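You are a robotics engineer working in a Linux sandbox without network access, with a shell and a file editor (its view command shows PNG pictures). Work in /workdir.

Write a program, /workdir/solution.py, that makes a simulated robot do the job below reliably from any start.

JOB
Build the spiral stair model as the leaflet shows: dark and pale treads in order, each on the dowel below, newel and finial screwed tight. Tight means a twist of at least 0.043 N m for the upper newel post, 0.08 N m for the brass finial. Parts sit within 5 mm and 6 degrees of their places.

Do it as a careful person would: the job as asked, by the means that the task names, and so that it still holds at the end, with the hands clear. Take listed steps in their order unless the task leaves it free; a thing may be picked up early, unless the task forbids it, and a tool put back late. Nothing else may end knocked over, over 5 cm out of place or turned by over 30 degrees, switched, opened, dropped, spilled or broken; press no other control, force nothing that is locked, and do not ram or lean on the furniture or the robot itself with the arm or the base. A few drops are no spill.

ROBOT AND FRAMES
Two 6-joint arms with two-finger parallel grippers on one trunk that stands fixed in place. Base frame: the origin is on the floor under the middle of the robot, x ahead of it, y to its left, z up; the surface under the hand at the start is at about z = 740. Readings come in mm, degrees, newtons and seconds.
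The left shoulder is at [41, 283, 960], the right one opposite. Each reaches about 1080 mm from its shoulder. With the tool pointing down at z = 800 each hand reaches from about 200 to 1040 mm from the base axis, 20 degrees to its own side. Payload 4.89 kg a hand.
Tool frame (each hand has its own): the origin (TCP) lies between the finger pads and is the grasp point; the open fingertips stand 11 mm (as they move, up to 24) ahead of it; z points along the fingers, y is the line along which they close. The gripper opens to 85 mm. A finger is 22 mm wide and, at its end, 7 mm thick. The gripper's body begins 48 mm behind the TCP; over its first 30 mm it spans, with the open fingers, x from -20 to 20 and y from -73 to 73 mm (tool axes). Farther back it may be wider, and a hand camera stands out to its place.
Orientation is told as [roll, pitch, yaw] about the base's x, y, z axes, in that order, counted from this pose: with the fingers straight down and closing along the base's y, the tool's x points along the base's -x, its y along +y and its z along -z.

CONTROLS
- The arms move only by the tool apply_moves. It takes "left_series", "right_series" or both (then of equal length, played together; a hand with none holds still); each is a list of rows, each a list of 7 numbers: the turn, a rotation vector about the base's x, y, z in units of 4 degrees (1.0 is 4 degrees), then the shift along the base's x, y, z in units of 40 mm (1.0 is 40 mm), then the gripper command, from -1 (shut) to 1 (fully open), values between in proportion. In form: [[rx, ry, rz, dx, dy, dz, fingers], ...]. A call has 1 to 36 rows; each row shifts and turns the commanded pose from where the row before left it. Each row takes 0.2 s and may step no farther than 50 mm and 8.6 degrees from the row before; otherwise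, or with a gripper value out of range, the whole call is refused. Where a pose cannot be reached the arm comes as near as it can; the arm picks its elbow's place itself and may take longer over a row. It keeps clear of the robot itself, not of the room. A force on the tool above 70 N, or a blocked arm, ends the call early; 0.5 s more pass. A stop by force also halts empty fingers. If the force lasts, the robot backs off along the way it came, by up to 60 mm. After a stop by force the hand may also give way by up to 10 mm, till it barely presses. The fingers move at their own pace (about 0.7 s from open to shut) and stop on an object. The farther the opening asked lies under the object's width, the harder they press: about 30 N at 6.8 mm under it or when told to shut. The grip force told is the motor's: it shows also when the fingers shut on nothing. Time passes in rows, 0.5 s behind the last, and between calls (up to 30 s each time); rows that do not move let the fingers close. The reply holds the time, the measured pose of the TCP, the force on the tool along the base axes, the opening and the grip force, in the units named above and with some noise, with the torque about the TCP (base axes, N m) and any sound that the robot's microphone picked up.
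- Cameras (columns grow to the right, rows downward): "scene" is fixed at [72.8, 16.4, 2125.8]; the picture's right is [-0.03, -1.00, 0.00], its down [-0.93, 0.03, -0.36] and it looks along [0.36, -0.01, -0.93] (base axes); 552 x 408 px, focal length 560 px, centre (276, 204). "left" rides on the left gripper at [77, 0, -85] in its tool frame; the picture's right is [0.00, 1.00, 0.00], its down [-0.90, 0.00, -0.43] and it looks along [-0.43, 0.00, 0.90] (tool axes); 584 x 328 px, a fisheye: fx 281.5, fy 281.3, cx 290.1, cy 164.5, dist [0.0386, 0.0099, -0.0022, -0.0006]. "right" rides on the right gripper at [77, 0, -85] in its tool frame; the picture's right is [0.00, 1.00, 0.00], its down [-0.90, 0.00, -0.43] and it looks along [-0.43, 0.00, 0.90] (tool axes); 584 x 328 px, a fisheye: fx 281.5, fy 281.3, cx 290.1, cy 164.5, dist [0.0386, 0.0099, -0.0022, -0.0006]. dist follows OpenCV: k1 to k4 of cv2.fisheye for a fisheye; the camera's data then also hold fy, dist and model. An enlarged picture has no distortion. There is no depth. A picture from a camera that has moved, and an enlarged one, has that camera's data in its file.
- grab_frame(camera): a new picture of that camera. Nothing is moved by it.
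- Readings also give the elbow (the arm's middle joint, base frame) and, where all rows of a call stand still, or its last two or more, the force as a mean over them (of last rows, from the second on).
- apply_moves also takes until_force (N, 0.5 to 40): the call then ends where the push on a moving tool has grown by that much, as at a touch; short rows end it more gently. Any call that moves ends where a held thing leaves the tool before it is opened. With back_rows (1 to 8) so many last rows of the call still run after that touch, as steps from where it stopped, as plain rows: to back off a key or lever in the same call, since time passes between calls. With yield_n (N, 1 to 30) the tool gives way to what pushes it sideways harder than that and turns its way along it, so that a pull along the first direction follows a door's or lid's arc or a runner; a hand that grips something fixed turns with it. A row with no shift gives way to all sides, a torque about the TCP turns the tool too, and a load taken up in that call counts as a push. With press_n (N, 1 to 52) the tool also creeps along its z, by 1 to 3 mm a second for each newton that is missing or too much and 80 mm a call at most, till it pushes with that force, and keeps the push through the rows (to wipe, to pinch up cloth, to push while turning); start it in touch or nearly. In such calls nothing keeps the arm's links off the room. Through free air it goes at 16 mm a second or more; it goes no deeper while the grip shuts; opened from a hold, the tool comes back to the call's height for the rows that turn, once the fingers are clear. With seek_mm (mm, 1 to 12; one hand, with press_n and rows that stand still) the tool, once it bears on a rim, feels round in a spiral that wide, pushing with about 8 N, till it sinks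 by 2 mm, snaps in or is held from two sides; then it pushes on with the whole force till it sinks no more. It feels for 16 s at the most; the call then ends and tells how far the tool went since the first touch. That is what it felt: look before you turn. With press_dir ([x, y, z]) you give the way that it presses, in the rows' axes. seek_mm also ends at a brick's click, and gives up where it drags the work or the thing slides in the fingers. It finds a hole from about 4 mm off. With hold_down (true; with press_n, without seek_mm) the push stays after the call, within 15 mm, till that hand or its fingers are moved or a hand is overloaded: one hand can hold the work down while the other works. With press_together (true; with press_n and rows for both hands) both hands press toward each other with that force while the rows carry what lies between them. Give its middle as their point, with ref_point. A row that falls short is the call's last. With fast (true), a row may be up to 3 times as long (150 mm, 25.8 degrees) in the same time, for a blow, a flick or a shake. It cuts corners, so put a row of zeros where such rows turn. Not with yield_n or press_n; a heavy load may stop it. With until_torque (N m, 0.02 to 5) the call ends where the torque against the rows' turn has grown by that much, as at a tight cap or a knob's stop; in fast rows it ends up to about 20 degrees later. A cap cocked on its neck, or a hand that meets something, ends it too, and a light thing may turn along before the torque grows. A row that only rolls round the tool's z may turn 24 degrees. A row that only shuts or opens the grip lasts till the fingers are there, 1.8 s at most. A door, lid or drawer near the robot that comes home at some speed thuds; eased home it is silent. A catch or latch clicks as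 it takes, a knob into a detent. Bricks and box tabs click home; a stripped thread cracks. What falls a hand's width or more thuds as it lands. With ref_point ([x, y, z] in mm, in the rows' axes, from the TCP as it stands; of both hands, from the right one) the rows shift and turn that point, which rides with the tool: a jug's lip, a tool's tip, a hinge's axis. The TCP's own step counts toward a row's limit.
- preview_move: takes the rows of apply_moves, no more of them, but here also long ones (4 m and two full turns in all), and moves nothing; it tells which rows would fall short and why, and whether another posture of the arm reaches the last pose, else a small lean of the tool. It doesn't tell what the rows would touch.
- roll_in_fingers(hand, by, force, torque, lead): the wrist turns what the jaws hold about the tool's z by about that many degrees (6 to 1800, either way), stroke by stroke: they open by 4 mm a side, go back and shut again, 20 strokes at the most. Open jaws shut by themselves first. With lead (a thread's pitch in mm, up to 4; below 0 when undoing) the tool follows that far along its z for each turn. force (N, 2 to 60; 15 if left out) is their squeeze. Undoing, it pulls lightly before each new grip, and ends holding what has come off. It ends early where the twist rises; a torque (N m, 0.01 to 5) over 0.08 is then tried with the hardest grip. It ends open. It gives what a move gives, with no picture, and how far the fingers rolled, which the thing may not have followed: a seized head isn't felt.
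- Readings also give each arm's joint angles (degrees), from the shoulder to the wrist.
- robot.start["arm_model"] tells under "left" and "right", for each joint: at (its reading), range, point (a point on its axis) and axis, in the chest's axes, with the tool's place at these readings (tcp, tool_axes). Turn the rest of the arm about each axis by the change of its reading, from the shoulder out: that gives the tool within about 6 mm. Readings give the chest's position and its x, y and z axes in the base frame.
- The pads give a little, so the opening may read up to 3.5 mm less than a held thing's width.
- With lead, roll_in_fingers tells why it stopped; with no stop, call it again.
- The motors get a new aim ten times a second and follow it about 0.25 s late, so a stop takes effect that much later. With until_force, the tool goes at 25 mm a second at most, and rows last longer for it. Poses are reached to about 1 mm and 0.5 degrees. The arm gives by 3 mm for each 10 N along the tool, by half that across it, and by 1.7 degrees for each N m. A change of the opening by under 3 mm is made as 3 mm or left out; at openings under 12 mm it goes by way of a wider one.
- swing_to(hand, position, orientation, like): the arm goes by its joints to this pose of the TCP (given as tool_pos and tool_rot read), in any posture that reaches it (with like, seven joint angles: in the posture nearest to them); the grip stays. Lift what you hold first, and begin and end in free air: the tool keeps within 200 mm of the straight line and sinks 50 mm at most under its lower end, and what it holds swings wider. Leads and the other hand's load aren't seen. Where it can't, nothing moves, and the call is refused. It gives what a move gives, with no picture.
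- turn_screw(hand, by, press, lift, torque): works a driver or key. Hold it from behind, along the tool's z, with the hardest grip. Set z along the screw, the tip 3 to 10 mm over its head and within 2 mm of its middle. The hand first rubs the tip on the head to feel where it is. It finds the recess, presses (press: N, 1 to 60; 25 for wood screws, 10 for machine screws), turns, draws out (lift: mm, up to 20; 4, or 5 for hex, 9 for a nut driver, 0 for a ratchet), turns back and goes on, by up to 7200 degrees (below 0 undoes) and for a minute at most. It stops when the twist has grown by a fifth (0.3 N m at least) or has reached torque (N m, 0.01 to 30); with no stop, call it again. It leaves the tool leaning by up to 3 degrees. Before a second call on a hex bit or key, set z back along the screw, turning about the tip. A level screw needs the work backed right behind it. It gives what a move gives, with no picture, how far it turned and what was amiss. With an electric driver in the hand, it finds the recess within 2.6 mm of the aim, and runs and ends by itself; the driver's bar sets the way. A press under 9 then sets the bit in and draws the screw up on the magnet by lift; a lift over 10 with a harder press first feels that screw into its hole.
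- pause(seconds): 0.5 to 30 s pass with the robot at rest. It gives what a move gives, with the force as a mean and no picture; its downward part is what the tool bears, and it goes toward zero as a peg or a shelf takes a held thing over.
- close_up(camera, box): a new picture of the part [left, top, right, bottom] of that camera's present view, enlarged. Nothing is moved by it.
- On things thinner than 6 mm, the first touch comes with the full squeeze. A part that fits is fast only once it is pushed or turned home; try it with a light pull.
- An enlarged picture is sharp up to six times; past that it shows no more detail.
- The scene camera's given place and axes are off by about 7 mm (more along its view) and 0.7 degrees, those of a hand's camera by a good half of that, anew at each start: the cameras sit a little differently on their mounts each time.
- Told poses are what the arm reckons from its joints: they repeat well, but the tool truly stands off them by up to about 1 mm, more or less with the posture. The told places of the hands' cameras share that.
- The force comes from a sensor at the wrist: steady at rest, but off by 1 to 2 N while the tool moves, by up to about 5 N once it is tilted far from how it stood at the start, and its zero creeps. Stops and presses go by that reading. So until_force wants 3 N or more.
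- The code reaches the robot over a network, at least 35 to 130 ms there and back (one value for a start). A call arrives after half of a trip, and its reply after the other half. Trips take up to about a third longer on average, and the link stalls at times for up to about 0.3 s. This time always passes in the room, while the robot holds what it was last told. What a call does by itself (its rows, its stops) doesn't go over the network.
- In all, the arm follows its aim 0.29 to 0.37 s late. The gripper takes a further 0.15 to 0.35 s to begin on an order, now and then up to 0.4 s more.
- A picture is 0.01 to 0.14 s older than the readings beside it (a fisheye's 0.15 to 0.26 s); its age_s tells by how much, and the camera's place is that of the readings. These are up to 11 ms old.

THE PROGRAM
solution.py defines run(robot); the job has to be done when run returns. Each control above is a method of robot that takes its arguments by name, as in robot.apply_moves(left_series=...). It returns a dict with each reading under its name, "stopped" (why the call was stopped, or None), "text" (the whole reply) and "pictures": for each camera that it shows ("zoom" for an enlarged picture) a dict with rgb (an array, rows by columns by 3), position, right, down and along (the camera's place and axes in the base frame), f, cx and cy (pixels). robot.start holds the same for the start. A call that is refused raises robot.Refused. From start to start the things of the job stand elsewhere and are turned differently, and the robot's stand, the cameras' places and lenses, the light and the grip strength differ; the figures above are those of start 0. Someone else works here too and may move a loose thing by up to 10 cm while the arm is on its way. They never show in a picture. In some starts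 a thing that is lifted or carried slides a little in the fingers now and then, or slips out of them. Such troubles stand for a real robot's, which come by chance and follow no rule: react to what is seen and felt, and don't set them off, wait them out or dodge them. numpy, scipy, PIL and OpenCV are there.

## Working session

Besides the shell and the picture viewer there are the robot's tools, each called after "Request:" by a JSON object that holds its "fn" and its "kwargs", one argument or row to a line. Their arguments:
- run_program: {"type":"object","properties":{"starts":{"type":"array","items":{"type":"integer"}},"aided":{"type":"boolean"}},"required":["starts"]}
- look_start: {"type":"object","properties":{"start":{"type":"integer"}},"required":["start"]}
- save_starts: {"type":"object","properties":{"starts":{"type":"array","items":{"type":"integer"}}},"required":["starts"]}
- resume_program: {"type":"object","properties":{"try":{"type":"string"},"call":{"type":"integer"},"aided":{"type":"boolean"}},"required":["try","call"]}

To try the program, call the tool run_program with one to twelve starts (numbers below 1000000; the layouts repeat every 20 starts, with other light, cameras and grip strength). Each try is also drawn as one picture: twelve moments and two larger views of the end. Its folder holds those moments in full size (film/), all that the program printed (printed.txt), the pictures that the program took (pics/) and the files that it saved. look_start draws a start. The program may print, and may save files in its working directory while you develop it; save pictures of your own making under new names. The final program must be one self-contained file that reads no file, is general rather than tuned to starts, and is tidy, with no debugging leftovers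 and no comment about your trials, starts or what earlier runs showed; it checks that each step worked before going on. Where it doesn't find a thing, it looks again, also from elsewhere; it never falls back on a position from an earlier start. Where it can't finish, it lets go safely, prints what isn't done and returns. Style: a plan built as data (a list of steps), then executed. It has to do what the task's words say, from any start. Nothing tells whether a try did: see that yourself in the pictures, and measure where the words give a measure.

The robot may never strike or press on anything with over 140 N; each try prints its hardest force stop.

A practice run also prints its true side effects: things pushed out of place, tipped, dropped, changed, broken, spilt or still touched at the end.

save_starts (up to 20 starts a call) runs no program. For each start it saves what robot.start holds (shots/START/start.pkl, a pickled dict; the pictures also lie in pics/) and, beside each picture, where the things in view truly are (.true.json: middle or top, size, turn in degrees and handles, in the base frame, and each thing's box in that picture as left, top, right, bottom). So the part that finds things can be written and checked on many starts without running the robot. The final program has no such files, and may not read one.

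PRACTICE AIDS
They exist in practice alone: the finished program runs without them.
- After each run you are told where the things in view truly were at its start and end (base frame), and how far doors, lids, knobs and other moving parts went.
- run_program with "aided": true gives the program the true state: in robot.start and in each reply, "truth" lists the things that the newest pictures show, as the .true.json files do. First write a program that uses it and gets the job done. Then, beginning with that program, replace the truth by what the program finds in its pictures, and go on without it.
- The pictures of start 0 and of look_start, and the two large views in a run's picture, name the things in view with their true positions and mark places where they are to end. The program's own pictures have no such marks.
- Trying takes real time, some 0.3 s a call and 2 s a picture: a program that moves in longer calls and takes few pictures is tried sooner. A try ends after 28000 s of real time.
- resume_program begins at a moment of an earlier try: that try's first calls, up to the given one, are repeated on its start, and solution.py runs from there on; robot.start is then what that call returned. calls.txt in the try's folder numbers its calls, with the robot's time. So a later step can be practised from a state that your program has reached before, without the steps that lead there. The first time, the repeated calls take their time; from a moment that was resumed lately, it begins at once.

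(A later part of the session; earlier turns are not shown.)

```bash
cd /workdir/dev; cat p2_hand.py p3_find.py
```

```text
# ---------------------------------------------------------------- arms

class Trouble(Exception):
    """A step did not go as it should."""


CAMERA_AT = np.array([77.0, 0.0, -85.0])
CAMERA_LOOKS = unit([-0.4305, 0.0, 0.9026])
REAL_JOINTS = [0, 1, 3, 4, 5, 6]
WRIST_LIMIT = 173.5
SHOULDER = (41.0, 283.0)


def fingertip(gap):
    """How far the fingertips stand ahead of the TCP."""
    return float(np.interp(gap, [0, 20, 40, 56, 70, 85], [24.3, 24.3, 22.7, 19.9, 16.2, 11.0]))


def gripper_boxes(gap):
    """Boxes round the gripper in the tool frame, as (low, high) corners; each has a twin at -y."""
    y, tip = gap / 2, fingertip(gap)
    return np.array([[(-11, y, tip - 40), (11, y + 7, tip)], [(-9, y + 7, tip - 42), (9, y + 14, tip - 6)],
                     [(-18, y, tip - 64), (18, y + 33, tip - 41)], [(-20, 0, -100), (20, 70, -48)],
                     [(-38, 0, -150), (38, 38, -96)], [(-53, 0, -124), (-30, 16, -81)], [(38, 0, -120), (62, 8, -96)],
                     [(61, 0, -120), (99, 14, -80)]], float)


def gripper_corners(boxes):
    """The eight corners of each box and of its twin."""
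    corners = np.where(grid([0, 1], [0, 1], [0, 1]), boxes[:, None, 1], boxes[:, None, 0])
    return np.r_[corners, corners * [1, -1, 1]]


def box_distance(points, boxes):
    outside = np.maximum(boxes[:, 0] - points[:, None], points[:, None] - boxes[:, 1])
    return float(np.linalg.norm(np.maximum(outside, 0), axis=2).min(initial=1e3))


class Arm:
    """The joint chain of one arm, in the posture with the elbow up and the wrist outward."""

    def __init__(self, model, chest):
        self.rest = np.array(model["at"], float)[REAL_JOINTS]
        self.limits = np.array(model["range"], float)[REAL_JOINTS]
        self.points = np.array(model["point"], float)[REAL_JOINTS] + chest
        self.axes = unit(np.array(model["axis"], float)[REAL_JOINTS])
        self.tool = frame(np.array(model["tcp"]) + chest, Rotation.from_matrix(np.array(model["tool_axes"]).T).as_matrix())
        self.chest, self.solved = chest, {}

    def forward(self, joints):
        """The tool's pose, and a point and the direction of each joint's axis."""
        turns = Rotation.from_rotvec(self.axes * (joints - self.rest)[:, None], degrees=True).as_matrix()
        pose, points, axes = np.eye(4), [], []
        for point, axis, r in zip(self.points, self.axes, turns):
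            points.append(carry(pose, point))
            axes.append(pose[:3, :3] @ axis)
            pose = pose @ frame(point - r @ point, r)
        return pose @ self.tool, np.array(points), np.array(axes)

    def solve(self, goal):
        """Joint angles for a tool pose, or None. The last joint's limit is left to the caller."""
        key = np.round(goal, 3).tobytes()
        if key not in self.solved:
            self.solved[key] = self.search(goal)
        return self.solved[key]

    def search(self, goal):
        joints = self.rest.copy()
        for _ in range(25):
            pose, points, axes = self.forward(joints)
            spin = Rotation.from_matrix(goal[:3, :3] @ pose[:3, :3].T)
            twist = spin.as_quat(canonical=True)
            twist = 2 * np.arctan2(twist[:3] @ axes[5], twist[3])
            swing = (spin * Rotation.from_rotvec(-twist * axes[5])).as_rotvec()
            joints[5] = wrap(joints[5] + np.degrees(twist))
            error = np.r_[goal[:3, 3] - pose[:3, 3], 200 * swing]
            if np.linalg.norm(error) < 0.5:
                within = (joints > self.limits[:, 0] + 3) & (joints < self.limits[:, 1] - 3)
                return joints if within[:5].all() and joints[2] > 12 and 20 < joints[4] < 160 and self.off_trunk(points[3:5]) else None
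            jacobian = np.r_[np.cross(axes, pose[:3, 3] - points).T, 200 * axes.T]
            step = np.degrees(np.linalg.solve(jacobian.T @ jacobian + 100 * np.eye(6), jacobian.T @ error))
            joints += step * min(1.0, 25 / (np.abs(step).max() + 1e-9))
            joints[2] = max(joints[2], 4.0)
        return None

    def off_trunk(self, points):
        """Whether these points of the wrist keep away from the line between the shoulders."""
        nearest = self.chest + np.c_[np.full(len(points), SHOULDER[0]), np.clip(points[:, 1], -SHOULDER[1], SHOULDER[1]), np.zeros(len(points))]
        return np.linalg.norm(points - nearest, axis=1).min() > 225

    def reaches(self, goal, margin=0.0):
        joints = self.solve(goal)
        return joints is not None and abs(joints[5]) <= WRIST_LIMIT - margin

    def links(self, joints):
        """Capsules round the wrist and the forearm: (end, end, radius)."""
        pose, points, _ = self.forward(joints)
        elbow, forearm_end, wrist = points[2:5]
        head = carry(pose, (0, 0, -242))
        return [(carry(pose, (0, 0, -150)), carry(pose, (0, 0, -265)), 42), (head, wrist + 25 * unit(wrist - head), 43),
                (wrist, forearm_end + 25 * unit(forearm_end - wrist), 45), (forearm_end, elbow, 50)]


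class Hand:
    """One arm with its gripper and camera. While it holds a part, held is that part and hold its pose in the tool frame."""

    def __init__(self, robot, side, readings):
        self.robot, self.side, self.readings = robot, side, readings
        self.sign = 1.0 if side == "left" else -1.0
        self.arm = Arm(robot.start["arm_model"][side], np.array(robot.start["chest position"], float))
        self.lens = View(robot.start["pictures"][side])
        self.camera = inv(self.pose) @ self.lens.told
        self.mount = np.eye(4)
        self.opening = 85.0
        self.held = self.hold = None

    def read(self, name):
        return np.array(self.readings[f"{self.side}_{name}"], float)

    @property
    def pose(self):
        return frame(self.read("tool_pos"), turn("xyz", self.read("tool_rot")) @ DOWN)

    @property
    def gap(self):
        return float(self.read("finger_gap"))

    @property
    def height(self):
        """The z of the held part's underside."""
        return (self.pose @ self.hold)[2, 3] - DEPTH[self.held.kind]

    def clearance(self, pose, points, gap):
        """The least room that gripper and arm leave to the points and the table; negative where the pose is out of reach."""
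        joints = self.arm.solve(pose)
        if joints is None:
            return -1.0
        boxes, local = gripper_boxes(gap), carry(inv(pose), points)
        local[:, 1] = np.abs(local[:, 1])
        room = [box_distance(local[np.abs(local).max(axis=1) < 190], boxes)]
        room.append(carry(pose, gripper_corners(boxes))[..., 2].min() - TABLE + 1.5)
        for a, b, radius in self.arm.links(joints):
            along = np.clip((points - a) @ (b - a) / ((b - a) @ (b - a)), 0, 1)
            room.append(np.linalg.norm(points - a - along[:, None] * (b - a), axis=1).min() - radius - 8)
            room.append(min(a[2], b[2]) - radius - 8 - TABLE)
        return min(room)

    def play(self, poses, **options):
        """Send the tool through the poses, one a row. Returns why it stopped early, or None."""
        rows = []
        for before, pose in zip([self.pose] + poses, poses):
            spin = Rotation.from_matrix(pose[:3, :3] @ before[:3, :3].T).as_rotvec(degrees=True)
            shift = pose[:3, 3] - before[:3, 3]
            rows.append([float(x) for x in (*spin / 4, *shift / 40, self.opening / 42.5 - 1)])
        for first in range(0, len(rows), 36):
            self.readings.update(self.robot.apply_moves(**{f"{self.side}_series": rows[first:first + 36]}, **options))
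            if self.readings["stopped"]:
                log("stopped", self.side, self.readings["stopped"][28:100], self.pose[:3, 3], self.read("contact_force"))
                return self.readings["stopped"]
        return None

    def line(self, start, goal, step=40.0):
        """Poses along a straight line; the tool turns the way round that the last joint allows."""
        shift = goal[:3, 3] - start[:3, 3]
        a, b = self.arm.solve(start), self.arm.solve(goal)
        far = a is not None and b is not None and (np.linalg.norm(shift[:2]) > 30 or abs(b[5] - a[5]) > 10)
        roll = self.sign * (a[5] - b[5]) if far else 0.0
        rest = Rotation.from_matrix(goal[:3, :3] @ turn("z", -roll) @ start[:3, :3].T).as_rotvec(degrees=True)
        turning = np.linalg.norm(rest + roll * start[:3, 2]) + 0.3 * np.linalg.norm(rest)
        count = int(np.ceil(max(np.linalg.norm(shift) / step, turning / 7.0, 1)))
        poses = []
        for s in np.arange(1, count + 1) / count:
            axes = Rotation.from_rotvec(s * rest, degrees=True).as_matrix() @ start[:3, :3] @ turn("z", s * roll)
            pose = frame(start[:3, 3] + s * shift, axes)
            joints = self.arm.solve(pose) if far and s < 1 else None
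            if joints is not None:
                wanted = a[5] + s * (b[5] - a[5])
                wrist = wanted + wrap(joints[5] - wanted)
                pose = pose @ level((0, 0, 0), self.sign * (wrist - np.clip(wrist, -WRIST_LIMIT, WRIST_LIMIT)))
            poses.append(pose)
        return poses

    def path(self, goals, step=40.0):
        poses = [self.pose]
        for goal in goals:
            if max(difference(poses[-1], goal)) > 0.01:
                poses += self.line(poses[-1], goal, step) + [goal]
        return poses[1:]

    def move(self, *goals, step=40.0, rest=1, **options):
        poses = [self.pose]
        for pose in self.path(goals, step):
            if difference(poses[-1], pose)[1] > 8.4:
                poses += self.line(poses[-1], pose)[:-1]
            poses.append(pose)
        return self.play(poses[1:] + [poses[-1]] * rest, **options)

    def settle(self, goal, within=0.5):
        """Take out what the joints fall short."""
        for _ in range(2):
            if max(difference(self.pose, goal)) < within:
                break
            spin = Rotation.from_matrix(self.pose[:3, :3].T @ goal[:3, :3]).as_rotvec(degrees=True)
            self.move(self.pose @ nudge(0.6 * np.r_[(inv(self.pose) @ goal)[:3, 3], spin]), step=10, rest=0)

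    def feel(self):
        """The force on the tool at rest."""
        self.play([self.pose] * 3)
        return self.read("mean force")

    def check_hold(self):
        if self.gap < 2.5:
            raise Trouble(f"the {self.held.kind} part slipped out")

    def sink(self, z, zero, step, limit):
        """Lower the held part's underside to z, giving way to side forces. False if something bears it up before."""
        side, stalls = np.zeros(3), 0
        for _ in range(20):
            before = self.height
            if before < z + 0.6 or stalls == 3:
                break
            stopped = self.move(shifted(self.pose, side - [0, 0, min(before - z, 5 * step)]), step=step, rest=2, until_force=limit)
            force = (self.feel() if stopped else self.read("mean force")) - zero
            self.check_hold()
            side = np.clip(force * [0.1, 0.1, 0], -0.6, 0.6)
            stalls += bool(stopped) and self.height > before - 1
            log("   sink", self.height - z, force) if np.abs(force).max() > 4 else None
            if force[2] > 0.7 * limit or (stopped and force[2] > 1.5):
                self.move(shifted(self.pose, side + [0, 0, max(force[2] - 2, 0) / 4]), rest=0)
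                return False
        return self.height < z + 2

    def seek(self):
        """Feel round for the stud on whose rim the held part bears."""
        self.play([self.pose] * 2, press_n=4, seek_mm=4)
        log("seek", self.pose[:3, 3], [l for l in self.readings["text"].splitlines() if "mm" in l or "stop" in l])
        self.feel()
        self.check_hold()
        log("after seek", self.pose[:3, 3], self.read("mean force"))

    def jaws(self, opening):
        self.opening = float(np.clip(opening, 0, 85))
        self.play([self.pose] * 3)

    def roll(self, **options):
        self.readings.update(self.robot.roll_in_fingers(hand=self.side, **options))
        self.opening = self.gap
        log("roll", self.pose[:3, 3], self.readings["fingers rolled"], self.readings["stopped"])
        return self.readings["stopped"]

    def without_fingers(self, view, pose, gap):
        return view.without(carry(pose, gripper_corners(np.maximum(gripper_boxes(gap)[:4], [-99, -99, -62]))))

    def would_see(self, pose, gap, points, covers):
        """Whether the camera, with the tool at this pose, would see these points past the fingers and these bodies."""
        view = self.lens.without([])
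        view.pose = pose @ self.camera
        return self.without_fingers(view, pose, gap).without(covers).shows(points).all()

    def enlarge(self, box):
        reply = self.robot.close_up(camera=self.side, box=[int(round(x)) for x in box])
        return self.without_fingers(View(reply["pictures"]["zoom"], self.mount), self.pose, self.gap)

    def zoom(self, points, margin=1.15):
        """An enlarged picture that holds these points."""
        pixels = self.lens.project(points, self.pose @ self.camera @ self.mount)
        middle = (pixels.max(0) + pixels.min(0)) / 2
        half = np.clip(margin * np.ptp(pixels, axis=0).max() / 2, 35, self.lens.size[1] / 2)
        middle = np.clip(middle, half, self.lens.size - half)
        return self.enlarge(np.r_[middle - half, middle + half])


def looking_at(point, distance, yaw, lean=0.0):
    """The tool pose that has the point in the middle of the hand's picture."""
    pose = tool((0, 0, 0), yaw, lean)
    return shifted(pose, np.asarray(point) - carry(pose, CAMERA_AT + distance * CAMERA_LOOKS))


# ---------------------------------------------------------------- finding things on the table

CELL = 2.0
CHART_X, CHART_Y = np.arange(150, 1200, CELL), np.arange(-750, 750, CELL)
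FLAT = (9, 9, 0.3, 0.1, 0.1, 12)
AREAS = {"brass": (250, 2500), "wood": (500, 12000)}


def tints(view):
    """Redness, blueness and brightness of each pixel, as logarithms counted from the table's green."""
    light = np.log(view.smooth + 3)
    tint = np.stack([light[..., 0] - light[..., 1], light[..., 2] - light[..., 1], light[..., 1]], -1)
    green = (tint[..., 0] < -0.15) & (tint[..., 1] > -0.25) & (tint[..., 2] > 3.6)
    return tint - (np.median(tint[green], axis=0) if green.sum() > 500 else np.float32([-0.31, -0.03, 4.6]))


def materials(tint):
    red, blue, light = np.moveaxis(tint, -1, 0)
    table = (red < 0.15) & (blue > -0.25)
    brass = (blue < -0.52) & (red < 0.5 - 0.3 * blue)
    plain = ~table & (blue > -0.16) & (red < 0.43)
    cherry = ~brass & (red > 0.73)
    return {"table": table, "brass": brass, "grey": plain & (light < 0.15), "paper": plain & (light > 0.15),
            "cherry": cherry, "tread": ~(table | brass | plain | cherry), "wood": ~(table | brass | plain)}


class Chart:
    """A map of the table: for each material, the share of the views that show it at each place."""

    def __init__(self, views, z):
        self.z = z
        places = np.stack(np.broadcast_arrays(CHART_X[:, None], CHART_Y, z), -1)
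        votes, count = {}, 0
        for view in views:
            seen = view.shows(places)
            count = count + seen
            for name, there in materials(view.sample(view.project(places), tints(view))).items():
                votes[name] = votes.get(name, 0) + (there & seen)
        self.unseen = count == 0
        self.share = {name: np.float32(v / np.maximum(count, 1)) for name, v in votes.items()}

    @staticmethod
    def cells(points):
        return (np.asarray(points)[..., :2] - [CHART_X[0], CHART_Y[0]]) / CELL

    def at(self, name, points):
        i, j = np.clip(np.round(self.cells(points)), 0, [len(CHART_X) - 1, len(CHART_Y) - 1]).astype(int).T
        return self.share[name][i, j]

    def on_table(self, xy):
        """Whether this place lies well within the table's rim."""
        green = cv2.morphologyEx(np.uint8(self.share["table"] > 0.7), cv2.MORPH_OPEN, np.ones((9, 9), np.uint8))
        return green.any() and cv2.pointPolygonTest(cv2.convexHull(cv2.findNonZero(green)), tuple(self.cells(xy)[::-1]), True) * CELL > 25

    def search(self, field, outline, yaws, least, most, around=None):
        """Poses at which the outline lies on the field, with none of it (or with `around`) next to the outline."""
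        middle = (outline.max(0) + outline.min(0)) / 2
        half = int(np.linalg.norm(outline - middle, axis=1).max() / CELL) + 9
        scores = []
        for yaw in yaws:
            inside = np.zeros((2 * half + 1,) * 2, np.uint8)
            corners = carry(level((0, 0, 0), yaw), outline - middle)[:, 1::-1] / CELL + half
            cv2.fillPoly(inside, [np.int32(np.round(corners))], 1)
            distance = cv2.distanceTransform(1 - inside, cv2.DIST_L2, 3) * CELL
            ring = (distance > 5) & (distance < 13)
            score = cv2.filter2D(field, -1, np.float32(inside / inside.sum() - (around is None) * ring / ring.sum()))
            scores.append(score if around is None else score * cv2.filter2D(around, -1, np.float32(ring / ring.sum())))
        best, which, found = np.max(scores, axis=0), np.argmax(scores, axis=0), []
        while len(found) < most and best.max() > least:
            i, j = np.unravel_index(best.argmax(), best.shape)
            found.append(level((CHART_X[i], CHART_Y[j], self.z), yaws[which[i, j]]) @ frame(-middle))
            taken = self.cells(carry(found[-1], outline))[:, ::-1]
            cv2.polylines(best, [np.int32(taken)], True, 0, 12)
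            cv2.fillPoly(best, [np.int32(taken)], 0)
        return found

    def blobs(self, name, smallest, largest):
        """Middle and long direction of each patch of that material with an area between these (square mm)."""
        mask = cv2.morphologyEx(np.uint8(self.share[name] > 0.45), cv2.MORPH_CLOSE, np.ones((3, 3), np.uint8))
        count, labels = cv2.connectedComponents(mask)
        for label in range(1, count):
            i, j = np.nonzero(labels == label)
            if smallest < len(i) * CELL ** 2 < largest:
                xy = np.c_[CHART_X[i], CHART_Y[j]]
                long = np.linalg.eigh(np.cov(xy.T))[1][:, 1]
                yield xy.mean(0), float(np.degrees(np.arctan2(long[1], long[0])))


def best_views(views, points, count=2):
    """The views that show these points whole and most nearly from above."""
    def merit(view):
        return view.shows(points).mean() + 0.3 * unit(view.pose[:3, 3] - points.mean(0))[2]
    ranked = sorted(views, key=merit, reverse=True)
    return ranked[:1] + [view for view in ranked[1:count] if view.shows(points).all()]


def slack_of(part):
    """How far a part that is at rest may be from its supposed pose, in its own axes."""
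    if part.astray():
        return 3, 3, 3, 2, 2, 2
    if not part.upright():
        return 0.1, 9, 9, 25, 0.05 if part.kind == "post" else 1, 0.01
    return {"post": (3, 3, 0.7, 1, 1, 0.01), "finial": FLAT[:5] + (0.01,), "collar": FLAT[:5] + (0.01,)}.get(part.kind, FLAT)


def enough(kind):
    """The share of a part's edges that a close look has to confirm; the finial mirrors what is round it."""
    return 0.28 if kind == "finial" else 0.45


def best_fit(views, guesses, reaches=(8, 6, 4, 2, 1)):
    """Of several guesses at a part at rest, the one that the pictures confirm best, and that share."""
    fits = [fit_model(views, MODELS[part.kind], part.pose, slack_of(part), reaches) for part in guesses]
    best = int(np.argmax([share for _, share in fits]))
    return Part(guesses[best].kind, fits[best][0]), fits[best][1]


def shade_of(view, pose):
    """Whether the tread at this pose is dark or pale."""
    spots = carry(pose, grid([12, 20, 28, 60, 70, 80], [-8, 0, 8], [0]))
    spots = spots[view.shows(spots) | (np.arange(len(spots)) < 3)]
    red, blue, light = np.median(view.sample(view.project(spots), tints(view)), axis=0)
    return "pale" if light - 3 * (red + blue) > -0.68 else "dark"


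def blueness(view, pose, points):
    return float(np.median(view.sample(view.project(carry(pose, points)), tints(view))[:, 1]))


def lacks_dowel(view, pose):
    """Whether the place of this tread's dowel is in view and shows no brass, as on an underside."""
    dowel, wood = DOWEL + rod(1.0, 2, 4), grid([15, 25, 60, 70], [-6, 0, 6], [0])
    contrast = blueness(view, pose, wood) - blueness(view, pose, dowel)
    log("dowel?", contrast) if contrast < 0.6 else None
    return view.shows(carry(pose, dowel)).all() and contrast < 0.42


def end_for_end(part):
    about = frame(part.middle())
    return Part(part.kind, about @ level((0, 0, 0), 180) @ inv(about) @ part.pose)


def fit_brass(view, middle, yaw, floor, long):
    """Fit the collar, the finial or, if it may be so long, the lying post to a patch of brass."""
    ways = [("collar", 0, STANDING), ("finial", 0, STANDING)] + list(product(["finial"] + long * ["post"], (0, 180), [LYING]))
    reaches = (7, 5, 3, 2, 1, 0.6)
    part, share = best_fit([view], [resting(kind, middle, yaw + end, way, floor) for kind, end, way in ways], reaches)
    if part.kind != "post":
        return part, share
    beside_stud = grid([0], [-4.5, 4.5], np.linspace(4, STUD - 2, 5))
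    return best_fit([view], [max((part, end_for_end(part)), key=lambda way: blueness(view, way.pose, beside_stud))], reaches)


def find_flat_parts(views):
    """The treads and the landing, where they lie flat on the table."""
    chart, found = Chart(views, TABLE + 9), []
    for kind, material, most in (("pale", "tread", 18), ("landing", "cherry", 3)):
        for pose in chart.search(chart.share[material], OUTLINES[kind], np.arange(0, 360, 7.5), 0.4, most):
            guess = Part(kind, at_height(pose, TABLE + THICK))
            if chart.on_table(guess.middle()[:2]):
                seen = best_views(views, carry(guess.pose, OUTLINES[kind]), 1)
                part, share = best_fit(seen, [guess, end_for_end(guess)])
                log("flat", kind, part.pose[:2, 3], share) if share < 0.75 else None
                if share > 0.6:
                    found.append(Part(shade_of(seen[0], part.pose), part.pose) if kind == "pale" else part)
    return found


def find_standing_post(views):
    """The post, if it stands in its stand or on the table."""
    field = cv2.GaussianBlur(np.mean([Chart(views, TABLE + z).share["brass"] for z in (35, 60, 85, 105)], axis=0), (0, 0), 1.5)
    i, j = np.unravel_index(field.argmax(), field.shape)
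    log("standing post", CHART_X[i], CHART_Y[j], field.max())
    return [resting("post", (CHART_X[i], CHART_Y[j]), 0, floor=TABLE + 3)] if field.max() > 0.65 else []


def find_unknown(views, material):
    """Things of this material on the table or the plinth; a close look has to tell what they are and how they lie."""
    chart = Chart(views, TABLE + 14)
    return [Part(material, level([*xy, TABLE], yaw)) for xy, yaw in chart.blobs(material, *AREAS[material]) if chart.on_table(xy)]


def find_fixtures(views):
    """The plinth (its yaw is known only up to a quarter turn), the post's stand and the leaflet."""
    top, floor, found = Chart(views, PLINTH_TOP), Chart(views, TABLE), []
    grey, footprint = (chart.share["grey"] + 0.7 * chart.share["brass"] for chart in (top, floor))
    for pose in top.search(grey + 0.7 * top.share["wood"], PLINTH, np.arange(0, 90, 5.0), 0.45, 1, top.share["table"]):
        found.append(best_fit(best_views(views, carry(pose, PLINTH)), [Part("plinth", pose)])[0])
    for pose in top.search((grey + footprint) / 2, STAND, np.arange(0, 90, 10.0), 0.45, 1, top.share["table"]):
        guesses = [Part("stand", shifted(at_height(pose, STAND_TOP), by)) for by in polar(4.0, np.arange(0, 360, 90))]
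        found.append(best_fit(best_views(views, carry(pose, STAND)), guesses, (5, 3, 2, 1))[0])
    ahead = np.roll(floor.share["table"], int(14 / CELL), axis=0)
    strip = np.array([[0, -1, 0], [8, -1, 0], [8, 1, 0], [0, 1, 0]]) * [1, LEAFLET_WIDTH / 2, 1]
    found += [Part("leaflet", pose) for pose in floor.search(floor.share["paper"] * ahead, strip, np.arange(-40, 41, 2.0), 0.2, 1)]
    return found


def fit_near(views, part, reach, slack, model=None):
    """Fit a part near its supposed pose; if that fails, from guesses round it."""
    reaches = (reach, 0.7 * reach, 0.4 * reach, 1.2, 0.7, 0.5)
    best = (part, 0.0)
    for shift in [np.zeros(3)] + list(polar(1.4 * reach, np.arange(0, 360, 60))):
        pose, share = fit_model(views, model or MODELS[part.kind], shifted(part.pose, shift), slack, reaches)
        best = max(best, (Part(part.kind, pose), share), key=lambda fit: fit[1])
        if share > 0.75:
            break
    return best


def fit_mount(fits, pose, start):
    """The camera's correction and the part's, six numbers each, that agree with all views; and the typical miss."""
    slack = np.array([5, 5, 5, 0.6, 0.6, 0.6, 20, 20, 0.7, 0.2, 0.2, 10])

    def errors(x):
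        return np.concatenate([misses(view, matches, pose @ nudge(x[6:]), view.told @ nudge(x[:6])) for view, matches in fits])

    rough = least_squares(lambda x: np.r_[errors(x), x / slack], start).x
    best = least_squares(lambda x: np.r_[errors(x) / np.sqrt(1 + errors(x) ** 2 / 0.3), x / slack], rough).x
    return best, float(np.percentile(np.abs(errors(best)), 75))


def fit_stray(views, kind, xy, floor, known):
    """Fit a tread or landing that lies any way up near this place, on the floor or on other things, and is none of the known."""
    chart, fits = Chart([views[0].without(part.body() for part in known)], floor + 20), []
    field = np.where(chart.unseen, np.float32(0.3), chart.share["wood"])
    wall = np.array([[-16, -9, 0], [92, -9, 0], [92, 9, 0], [-16, 9, 0]])
    for outline, rolls in ((OUTLINES[kind], (0, 180)), (wall, (90, -90))):
        for place in chart.search(field, outline, np.arange(0, 180 if rolls[0] else 360, 5.0), 0.25, 2):
            middle = carry(place, (outline.max(0) + outline.min(0)) / 2)
            for roll, end, (rise, pitch) in product(rolls, (0, 180), ((0, 0), (0, 13), (0, -13), (18, 0))):
                if np.linalg.norm(middle[:2] - xy) < 60:
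                    guess = resting(kind, middle, yaw_of(place) + end, turn("y", pitch) @ turn("x", roll), floor + rise)
                    pose, share = fit_model(views, SOLIDS[kind], guess.pose, (9, 9, 9, 15, 10, 10), (8, 6, 4, 2, 1))
                    fits.append((Part(kind, pose), share))
    fresh = [fit for fit in fits if all(np.linalg.norm(fit[0].middle() - part.middle()) > 10 for part in known)]
    return max(fresh, key=lambda fit: fit[1], default=(None, 0.0))


def fit_in_hand(view, part, hand_pose):
    """Fit a held part. The pads leave it free to slide along them and to pitch, but hardly anything else."""
    heading = part.pose if part.kind in OUTLINES else part.pose @ level((0, 0, 0), yaw_of(inv(part.pose) @ hand_pose))
    pads = hand_pose @ frame((0, 0, 12))
    best, slack = (part, 0.0), (1.5, 1, 0.7, 0.15, 1.0, 3 if part.kind in OUTLINES else 0.01)
    for pitch in (0, 8, -8, 16, -16, 28, -28, 42, -42):
        guess = Part(part.kind, pads @ frame(axes=turn("y", pitch)) @ inv(pads) @ heading)
        best = max(best, fit_near([view], guess, 3, np.add(slack, [0, 0, 0, 0, 3 * bool(pitch), 0])), key=lambda fit: fit[1])
        if best[1] > 0.6:
            break
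    return Part(part.kind, best[0].pose @ inv(heading) @ part.pose), best[1]


def fit_newel(view, pose, stud):
    """Find the newel by the four rims on its top. Returns the shift from this pose, and how well they show."""
    shifts = grid(np.arange(-5, 5, 0.12), np.arange(-5, 5, 0.12), [0])
    light = np.log(cv2.GaussianBlur(view.rgb, (0, 0), 0.12 * view.scale(pose[:3, 3])) + 15)
    brass = np.clip((light[..., 1] - light[..., 2] - 0.3) / 0.15, 0, 1)
    score = 0
    for radius, z in ((6.0, -1.0), (5.2, 0), (3.0, stud - 1.2), (2.0, stud)):
        rims = [carry(pose, polar(radius + by, np.arange(0, 360, 10), z)) for by in (-0.2, 0.2)]
        inner, outer = (view.project(shifts[:, None] + rim) for rim in rims)
        step = np.linalg.norm(view.sample(inner, light) - view.sample(outer, light), axis=2)
        score = score + np.mean(np.tanh(step / 0.25) * view.sample(inner, brass), axis=1) / 4
    return shifts[score.argmax()], float(score.max())


def newel_top(pose, shoulder):
    """The body of what stands of the newel above this pose."""
    return carry(at_height(pose, shoulder), np.r_[rod(6.5, min(pose[2, 3] - shoulder, 0), 0), rod(3.5, 0, LOWER_STUD)])


def fit_on_newel(view, guesses, shoulder):
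    """Of several guesses at a part on the newel, the one that the picture confirms best, and that share."""
    kind, fits = guesses[0].kind, []
    model = Turned(POST_PROFILE, (-50, STUD)) if kind == "post" else MODELS[kind]
    for guess in guesses:
        covers = [newel_top(guess.pose, shoulder)] if isinstance(model, Faces) and guess.pose[2, 3] < shoulder + LOWER_STUD else []
        fits.append(fit_model([view.without(covers)], model, guess.pose, (0.7, 0.7, 3, 0.3, 0.3, 4 if kind in OUTLINES else 0.01)))
    pose, share = max(fits, key=lambda fit: fit[1])
    return Part(kind, pose), share
```

```bash
cd /workdir/dev; cat p4_cell.py
```

```text
# ---------------------------------------------------------------- the table, and moving about over it

LOOKOUT = 1110.0
SURVEY = [(450, 400, 15), (740, 400, 8), (700, 120, 5), (450, 120, 15)]
SURVEY_AGAIN = [(360, 560, 15), (680, 560, 15), (780, 280, -8), (620, 0, -8), (360, 100, 15)]
CALIBRATION = [(0, 0, 190, 0), (0, 0, 310, 110), (0, 0, 310, -110), (90, 0, 190, 0), (-90, 0, 190, 0), (0, 25, 190, 0)]
HOVER = 45.0
CROSSING = TABLE + 110.0
MARGIN = 18.0
UPWARD = list(grid([0], [0], [0, 30, 60, 90, 120, 160, 200, 250, 300]))
SIDEWARD = list(polar(110.0, np.arange(0, 360, 45), np.array([[0], [80], [160], [260]])).reshape(-1, 3))


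class Cell:
    """The two hands and what is known of the things round them.

    The plinth's frame has its x along the first tread; built parts are kept in that frame.
    feared holds places where a lost part may be, doubted those where a part was not found as it should be.
    """

    def __init__(self, robot):
        readings = dict(robot.start)
        self.hands = [Hand(robot, side, readings) for side in ("left", "right")]
        self.fixtures, self.loose, self.built, self.feared, self.doubted = {}, [], [], [], []

    @property
    def plinth(self):
        return self.fixtures["plinth"]

    def stair(self):
        return [Part(part.kind, self.plinth.pose @ part.pose) for part in self.built]

    def has(self, kind):
        return any(part.kind == kind for part in self.built)

    def shoulder(self):
        return UPPER_SHOULDER if self.has("post") else LOWER_SHOULDER

    def tip(self):
        return self.shoulder() + (STUD if self.has("post") else LOWER_STUD)

    def missing(self, kinds):
        """How many parts of these kinds are neither built in nor known to lie about."""
        return sum(kind in kinds for _, kind in PLAN) - sum(part.kind in kinds for part in self.built + self.loose)

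    def model_bodies(self):
        """The bodies of the newel and of what is built on it."""
        return [carry(self.plinth.pose, rod(10, 0, self.tip() - PLINTH_TOP))] + [part.body() for part in self.stair()]

    def obstacles(self, but=None):
        parts = list(self.fixtures.values()) + self.loose + self.stair() + self.feared
        return np.concatenate([[[0, 0, -1e3]]] + [part.body() for part in parts if part is not but])

    # ---- travel

    def room(self, hand, pose, points):
        """The least room round the hand and what it holds."""
        room = hand.clearance(pose, points, hand.gap)
        if hand.held:
            body = BODIES[hand.held.kind]
            room = min(room, box_distance(carry(inv(pose @ hand.hold), points), np.array([[body.min(0), body.max(0)]])),
                       carry(pose @ hand.hold, body)[:, 2].min() - TABLE)
        return room

    def clear(self, hand, start, goal, points, least):
        return all(self.room(hand, pose, points) > least for pose in hand.line(start, goal, 25))

    def exits(self, hand, pose, lowest, offsets, points):
        """Poses in free air that a straight line joins to this one, each with its cost."""
        least = np.clip(self.room(hand, pose, points) - 1.5, -1, 10)
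        ends = [(np.abs(by).sum(), shifted(at_height(pose, max(pose[2, 3], lowest)), by)) for by in offsets]
        return [(cost, end) for cost, end in ends if self.room(hand, end, points) > MARGIN and self.clear(hand, pose, end, points, least)]

    def way(self, hand, start, goal, offsets):
        """The lowest clear way: out into free air, across and in. Empty if there is none."""
        points = self.obstacles()
        lowest = CROSSING if np.linalg.norm((goal - start)[:2, 3]) > 60 else min(start[2, 3], goal[2, 3])
        pairs = product(*(self.exits(hand, pose, lowest, offsets, points) for pose in (start, goal)))
        for (_, out), (_, into) in sorted(pairs, key=lambda pair: pair[0][0] + pair[1][0])[:300]:
            if self.clear(hand, out, into, points, MARGIN):
                return [out, into, goal]
        return []

    def route(self, hand, goal):
        """A clear way to the goal; where there is no direct one, by way of a pose high over the hand's side of the table."""
        home = tool((450, 330 * hand.sign, LOOKOUT), 0)
        for stops, offsets in product(([goal], [home, goal]), (UPWARD, UPWARD + SIDEWARD)):
            ways = [self.way(hand, a, b, offsets) for a, b in zip([hand.pose] + stops, stops)]
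            if all(ways):
                return sum(ways, [])
        raise Trouble(f"the {hand.side} hand has no clear way")

    def travel(self, hand, goal):
        for other in self.hands:
            if other is not hand:
                self.park(other)
        stopped = hand.move(*self.route(hand, goal))
        if hand.held and stopped:
            hand.feel()
            hand.check_hold()
        if stopped or difference(hand.pose, goal)[0] > 6:
            raise Trouble(f"the {hand.side} hand was stopped on its way")

    def park(self, hand):
        goal = tool((360, 540 * hand.sign, LOOKOUT), 0)
        if difference(hand.pose, goal)[0] > 20:
            hand.move(*self.route(hand, goal))

    def nearest_hands(self, point):
        return sorted(self.hands, key=lambda hand: -hand.sign * point[1])

    # ---- looking

    def look(self, points, distance, leans=(22, 5, -12), yaws=ROUND_YAWS, hands=None):
        """An enlarged picture of these points, from the first viewpoint that a hand can take."""
        middle, obstacles = (points.max(0) + points.min(0)) / 2, self.obstacles()
        for farther in (0, 50, 110, 180):
            for lean in leans:
                for hand in hands or self.nearest_hands(middle):
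                    for yaw in yaws:
                        pose = looking_at(middle, distance + farther, yaw, lean)
                        if hand.arm.reaches(pose) and self.room(hand, pose, obstacles) > 22:
                            self.travel(hand, pose)
                            return hand.zoom(points)
        raise Trouble("no viewpoint is within reach")

    def survey(self, spots):
        views = []
        for hand in self.hands:
            hand.jaws(85)
            for x, y, lean in spots:
                self.travel(hand, tool((x, y * hand.sign, LOOKOUT), 0, lean))
                views.append((hand, hand.enlarge((126, 0, 454, 328))))
        return views

    def take_stock(self, survey):
        """Work out from the survey's pictures where everything is."""
        for hand, view in survey:
            view.pose = view.told @ hand.mount
        views = [view for _, view in survey]
        found = {part.kind: part for part in find_fixtures(views)}
        if "plinth" not in found:
            raise Trouble("the plinth is not to be seen")
        if self.built:
            turns = [found["plinth"].pose @ level((0, 0, 0), yaw) for yaw in (0, 90, 180, 270)]
            found["plinth"].pose = min(turns, key=lambda pose: difference(pose, self.plinth.pose)[1])
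        self.fixtures.update(found)
        views = [view.without(self.model_bodies() + [part.body() for part in [found.get("leaflet")] if part]) for view in views]
        self.loose = [part for part in find_flat_parts(views) if all(np.linalg.norm(part.middle() - at) > 30 for at in self.doubted)]
        self.doubted = []
        views = [view.without([carry(part.pose, HANDRAIL) for part in self.loose if part.kind == "landing"]) for view in views]
        if not self.has("post"):
            self.loose += find_standing_post(views)
        views = [view.without([carry(part.pose, rod(11, -POST_LENGTH, STUD)) for part in self.loose if part.kind == "post"]) for view in views]
        self.loose += find_unknown(views, "brass")
        if self.missing(OUTLINES) > 0:
            sides = [carry(self.plinth.pose, [a, b, a - 24 * UP, b - 24 * UP]) for a, b in zip(PLINTH, np.roll(PLINTH, 1, axis=0))]
            self.loose += find_unknown([view.without(sides + [part.body() for part in self.loose]) for view in views], "wood")
        log("stock", " ".join(part.kind[:2] for part in self.loose))

    def calibrate(self, hand):
        """Find how the camera sits on the hand, from several views of one tread."""
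        treads = [part for part in self.loose if part.kind in SHADES]
        points = self.obstacles()
        for part in sorted(treads, key=lambda part: np.linalg.norm(part.middle()[:2] - [520, 280 * hand.sign]))[:3]:
            start, fits, six, spread = part.pose, [], np.zeros(12), 1.0
            for yaw, lean, distance, aside in CALIBRATION:
                pose = shifted(looking_at(part.middle(), distance, yaw, lean), (0, aside, 0))
                while self.room(hand, pose, points) < 22 and pose[2, 3] < LOOKOUT:
                    pose = shifted(pose, -20 * pose[:3, :3] @ CAMERA_LOOKS)
                self.travel(hand, pose)
                view = hand.zoom(part.body(), 1.4)
                seen, share = fit_near([view], part, 8, (9, 9, 5, 0.5, 0.5, 9))
                log("cal", hand.side, seen.pose[:3, 3], share) if share < 0.8 else None
                if share > 0.6:
                    fits.append((view, match_edges(view, MODELS[part.kind], seen.pose, 0.5)[0]))
                    six, spread = fit_mount(fits, start, six)
                    hand.mount, part.pose = nudge(six[:6]), start @ nudge(six[6:])
            log("mount", hand.side, six[:6], len(fits), spread)
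            if len(fits) >= len(CALIBRATION) - 1 and spread < 0.3:
                return
            hand.mount = np.eye(4)
        raise Trouble(f"the {hand.side} camera could not be calibrated")

    def measure_plinth(self):
        """Look straight down on the top tread, or on the plinth; while that is bare, turn its frame to the dowel."""
        stair = self.stair()
        for mark in [part for part in stair if part.kind in OUTLINES][-1:] + [self.plinth]:
            if mark is self.plinth:
                view = self.look(carry(mark.pose, 1.08 * PLINTH), 340)
                covers = self.model_bodies()
            else:
                view = self.look(carry(mark.pose, 1.2 * OUTLINES[mark.kind]), 240)
                covers = [newel_top(mark.pose, self.shoulder())]
            seen, share = fit_near([view.without(covers)], mark, 6, FLAT)
            log("plinth by", mark.kind, (inv(mark.pose) @ seen.pose)[:3, 3], yaw_of(inv(mark.pose) @ seen.pose), share)
            if share > 0.45:
                break
        else:
            raise Trouble("the plinth is not where it was")
        pose = seen.pose @ inv(mark.pose) @ self.plinth.pose
        self.plinth.pose = level((*pose[:2, 3], PLINTH_TOP), yaw_of(pose))
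        if not stair:
            turns = [self.plinth.pose @ level((0, 0, 0), yaw) for yaw in (0, 90, 180, 270)]
            spots = HOLE + grid([-1, 0, 1], [-1, 0, 1], [5])
            redness = [np.median(view.sample(view.project(carry(pose, spots)), tints(view))[:, 0]) for pose in turns]
            self.plinth.pose = turns[int(np.argmax(redness))]
            log("dowel", yaw_of(self.plinth.pose), np.array(redness))

    def floor_at(self, xy):
        return PLINTH_TOP if np.abs(carry(inv(self.plinth.pose), [*xy, 0])[:2]).max() < PLINTH.max() else TABLE

    def identify_brass(self, thing):
        """Look closely at a brass thing. Returns the part that it is, or None."""
        xy, long = thing.pose[:2, 3], self.missing(["post"]) > 0
        floor = self.floor_at(xy)
        view = self.look(rod(70 if long else 32, 0, 20) + [*xy, floor], 200).without(self.model_bodies())
        for middle, yaw in Chart([view], floor + 11).blobs("brass", *AREAS["brass"]):
            if np.linalg.norm(middle - xy) < 25:
                part, share = fit_brass(view, middle, yaw, floor, long)
                log("brass", part.kind, part.pose[:3, 3], part.pose[:3, 2], share)
                if share > 0.45:
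                    return part
        return None

    def identify_wood(self, thing):
        """Look at a wooden thing from above and from three sides. Returns the part that it is, or None."""
        xy = thing.pose[:2, 3]
        points = rod(75, 0, 40) + [*xy, self.floor_at(xy)]
        views = [self.look(points, 260)]
        views += [self.look(points, 240, (-8, 5), [yaw + by for by in (0, 25, -25, 50, -50)]) for yaw in (0, 120, -120)]
        views = [view.without(self.model_bodies()) for view in views]
        log("wood at", xy, "t", self.hands[0].readings["time"])
        kinds = [kind for kind, like in (("pale", SHADES), ("landing", ["landing"])) if self.missing(like) > 0]
        known = [part for part in self.loose if part.kind in OUTLINES]
        part, share = max((fit_stray(views, kind, xy, self.floor_at(xy), known) for kind in kinds), key=lambda fit: fit[1])
        log("wood", part and part.kind, part and part.pose[:3, 3], part and part.pose[2, :3], share)
        if share < 0.45:
            return None
        return Part(shade_of(views[0], part.pose), part.pose) if part.kind in SHADES else part

    def identify(self, kind):
        """Look closely at unknown things for as long as a wooden part, or a brass one of this kind, is missing."""
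        for number, thing in enumerate(self.loose):
            if thing.kind == "wood" and self.missing(OUTLINES) > 0:
                self.loose[number] = self.identify_wood(thing) or Part("unknown", thing.pose)
            elif thing.kind == "brass" and kind in DIAMETER and self.missing([kind]) > 0:
                self.loose[number] = self.identify_brass(thing) or thing
        if self.missing(OUTLINES) <= 0:
            self.loose = [part for part in self.loose if part.kind not in ("wood", "unknown")]

    def measure_post(self, post):
        """Measure a standing post from two sides. False if it is not there."""
        middle = carry(post.pose, rod(14, -POST_LENGTH + 20, STUD))
        views = [self.look(middle, 260, (-15, 0), [yaw + by for by in (0, 30, -30, 180)]) for yaw in (-45, 45)]
        seen, share = fit_near(views, post, 6, (6, 6, 2.5, 3, 3, 0.01), Turned(POST_PROFILE, (-90, STUD)))
        log("post", seen.pose[:3, 3] - post.pose[:3, 3], tilt_of(seen.pose), share)
        post.pose = seen.pose
        return share > 0.5

    def inspect(self, hand, part):
        """Measure a part closely, from where the hand stands."""
        view = hand.zoom(part.body(), 1.3)
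        flat = part.kind in OUTLINES
        seen, share = fit_near([view], part, 5 if flat else 3, slack_of(part), SOLIDS[part.kind] if part.astray() else None)
        log("inspect", part.kind, seen.pose[:3, 3] - part.pose[:3, 3], difference(seen.pose, part.pose)[1], share)
        other = part.kind in SHADES and (shade_of(view, seen.pose) != part.kind or (part.upright() and lacks_dowel(view, seen.pose)))
        if other or share < (0.65 if flat and not part.astray() else enough(part.kind)):
            self.doubted.append(part.middle())
            raise Trouble(f"the {part.kind} part is not where it was")
        if part.kind != "post" or not part.upright():
            part.pose = seen.pose

    # ---- taking and putting

    @staticmethod
    def can_hold(hand, pose, grip, points, rises=(0, HOVER)):
        """Whether the hand can hold a part that has this pose, and come and go from above."""
        poses = [backed(pose @ grip.pose, rise) for rise in rises]
        return all(hand.arm.reaches(pose, 4.0) and hand.clearance(pose, points, grip.opening) > 2.5 for pose in poses)

    def free_spots(self, kind, points):
        """Middles of empty patches of the table where a part may be put down."""
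        reach = np.ptp(BODIES[kind][:, :2], axis=0).max() / 2 + 35
        spots = sorted(grid(np.arange(400, 841, 55), np.arange(-440, 441, 55)), key=lambda xy: np.hypot(xy[0] - 520, abs(xy[1]) - 230))
        return [xy for xy in spots if np.linalg.norm(points[:, :2] - xy, axis=1).min() > reach]

    def pick(self, hand, part, grip):
        hand.jaws(grip.opening)
        self.travel(hand, backed(part.pose @ grip.pose, HOVER + 15 * (part.kind == "post" and part.upright())))
        self.inspect(hand, part)
        goal = part.pose @ grip.pose
        if hand.move(backed(goal, HOVER - 5), backed(goal, 12), step=5, until_force=8) or hand.move(goal, step=2.5, until_force=6):
            hand.move(backed(hand.pose, HOVER), step=10)
            self.doubted.append(part.middle())
            raise Trouble(f"the fingers met something at the {part.kind} part")
        hand.settle(goal, 0.8)
        hand.jaws(0)
        log("grip", hand.side, grip.name, hand.gap)
        hand.held, hand.hold = part, inv(hand.pose) @ part.pose
        self.loose.remove(part)
        if abs(hand.gap - grip.width) > min(4, grip.width / 2):
            self.let_go(hand, grip.opening)
            raise Trouble(f"the {part.kind} part is not in the fingers")

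    @staticmethod
    def let_go(hand, opening):
        hand.jaws(opening)
        hand.held = hand.hold = None
        hand.move(backed(hand.pose, HOVER), step=12)

    def put_down(self, hand, pose):
        part, width = Part(hand.held.kind, pose), hand.gap
        goal = pose @ inv(hand.hold)
        self.travel(hand, raised(goal, HOVER))
        zero = hand.feel()
        if hand.sink(hand.height - HOVER + 8, zero, 5, 6):
            hand.sink(hand.height - 12, zero, 1.5, 4)
        log("put down", hand.pose[:3, 3] - goal[:3, 3])
        self.let_go(hand, width + 11)
        self.loose.append(Part("wood", level([*part.middle()[:2], TABLE], 0)) if part.astray() else part)
```

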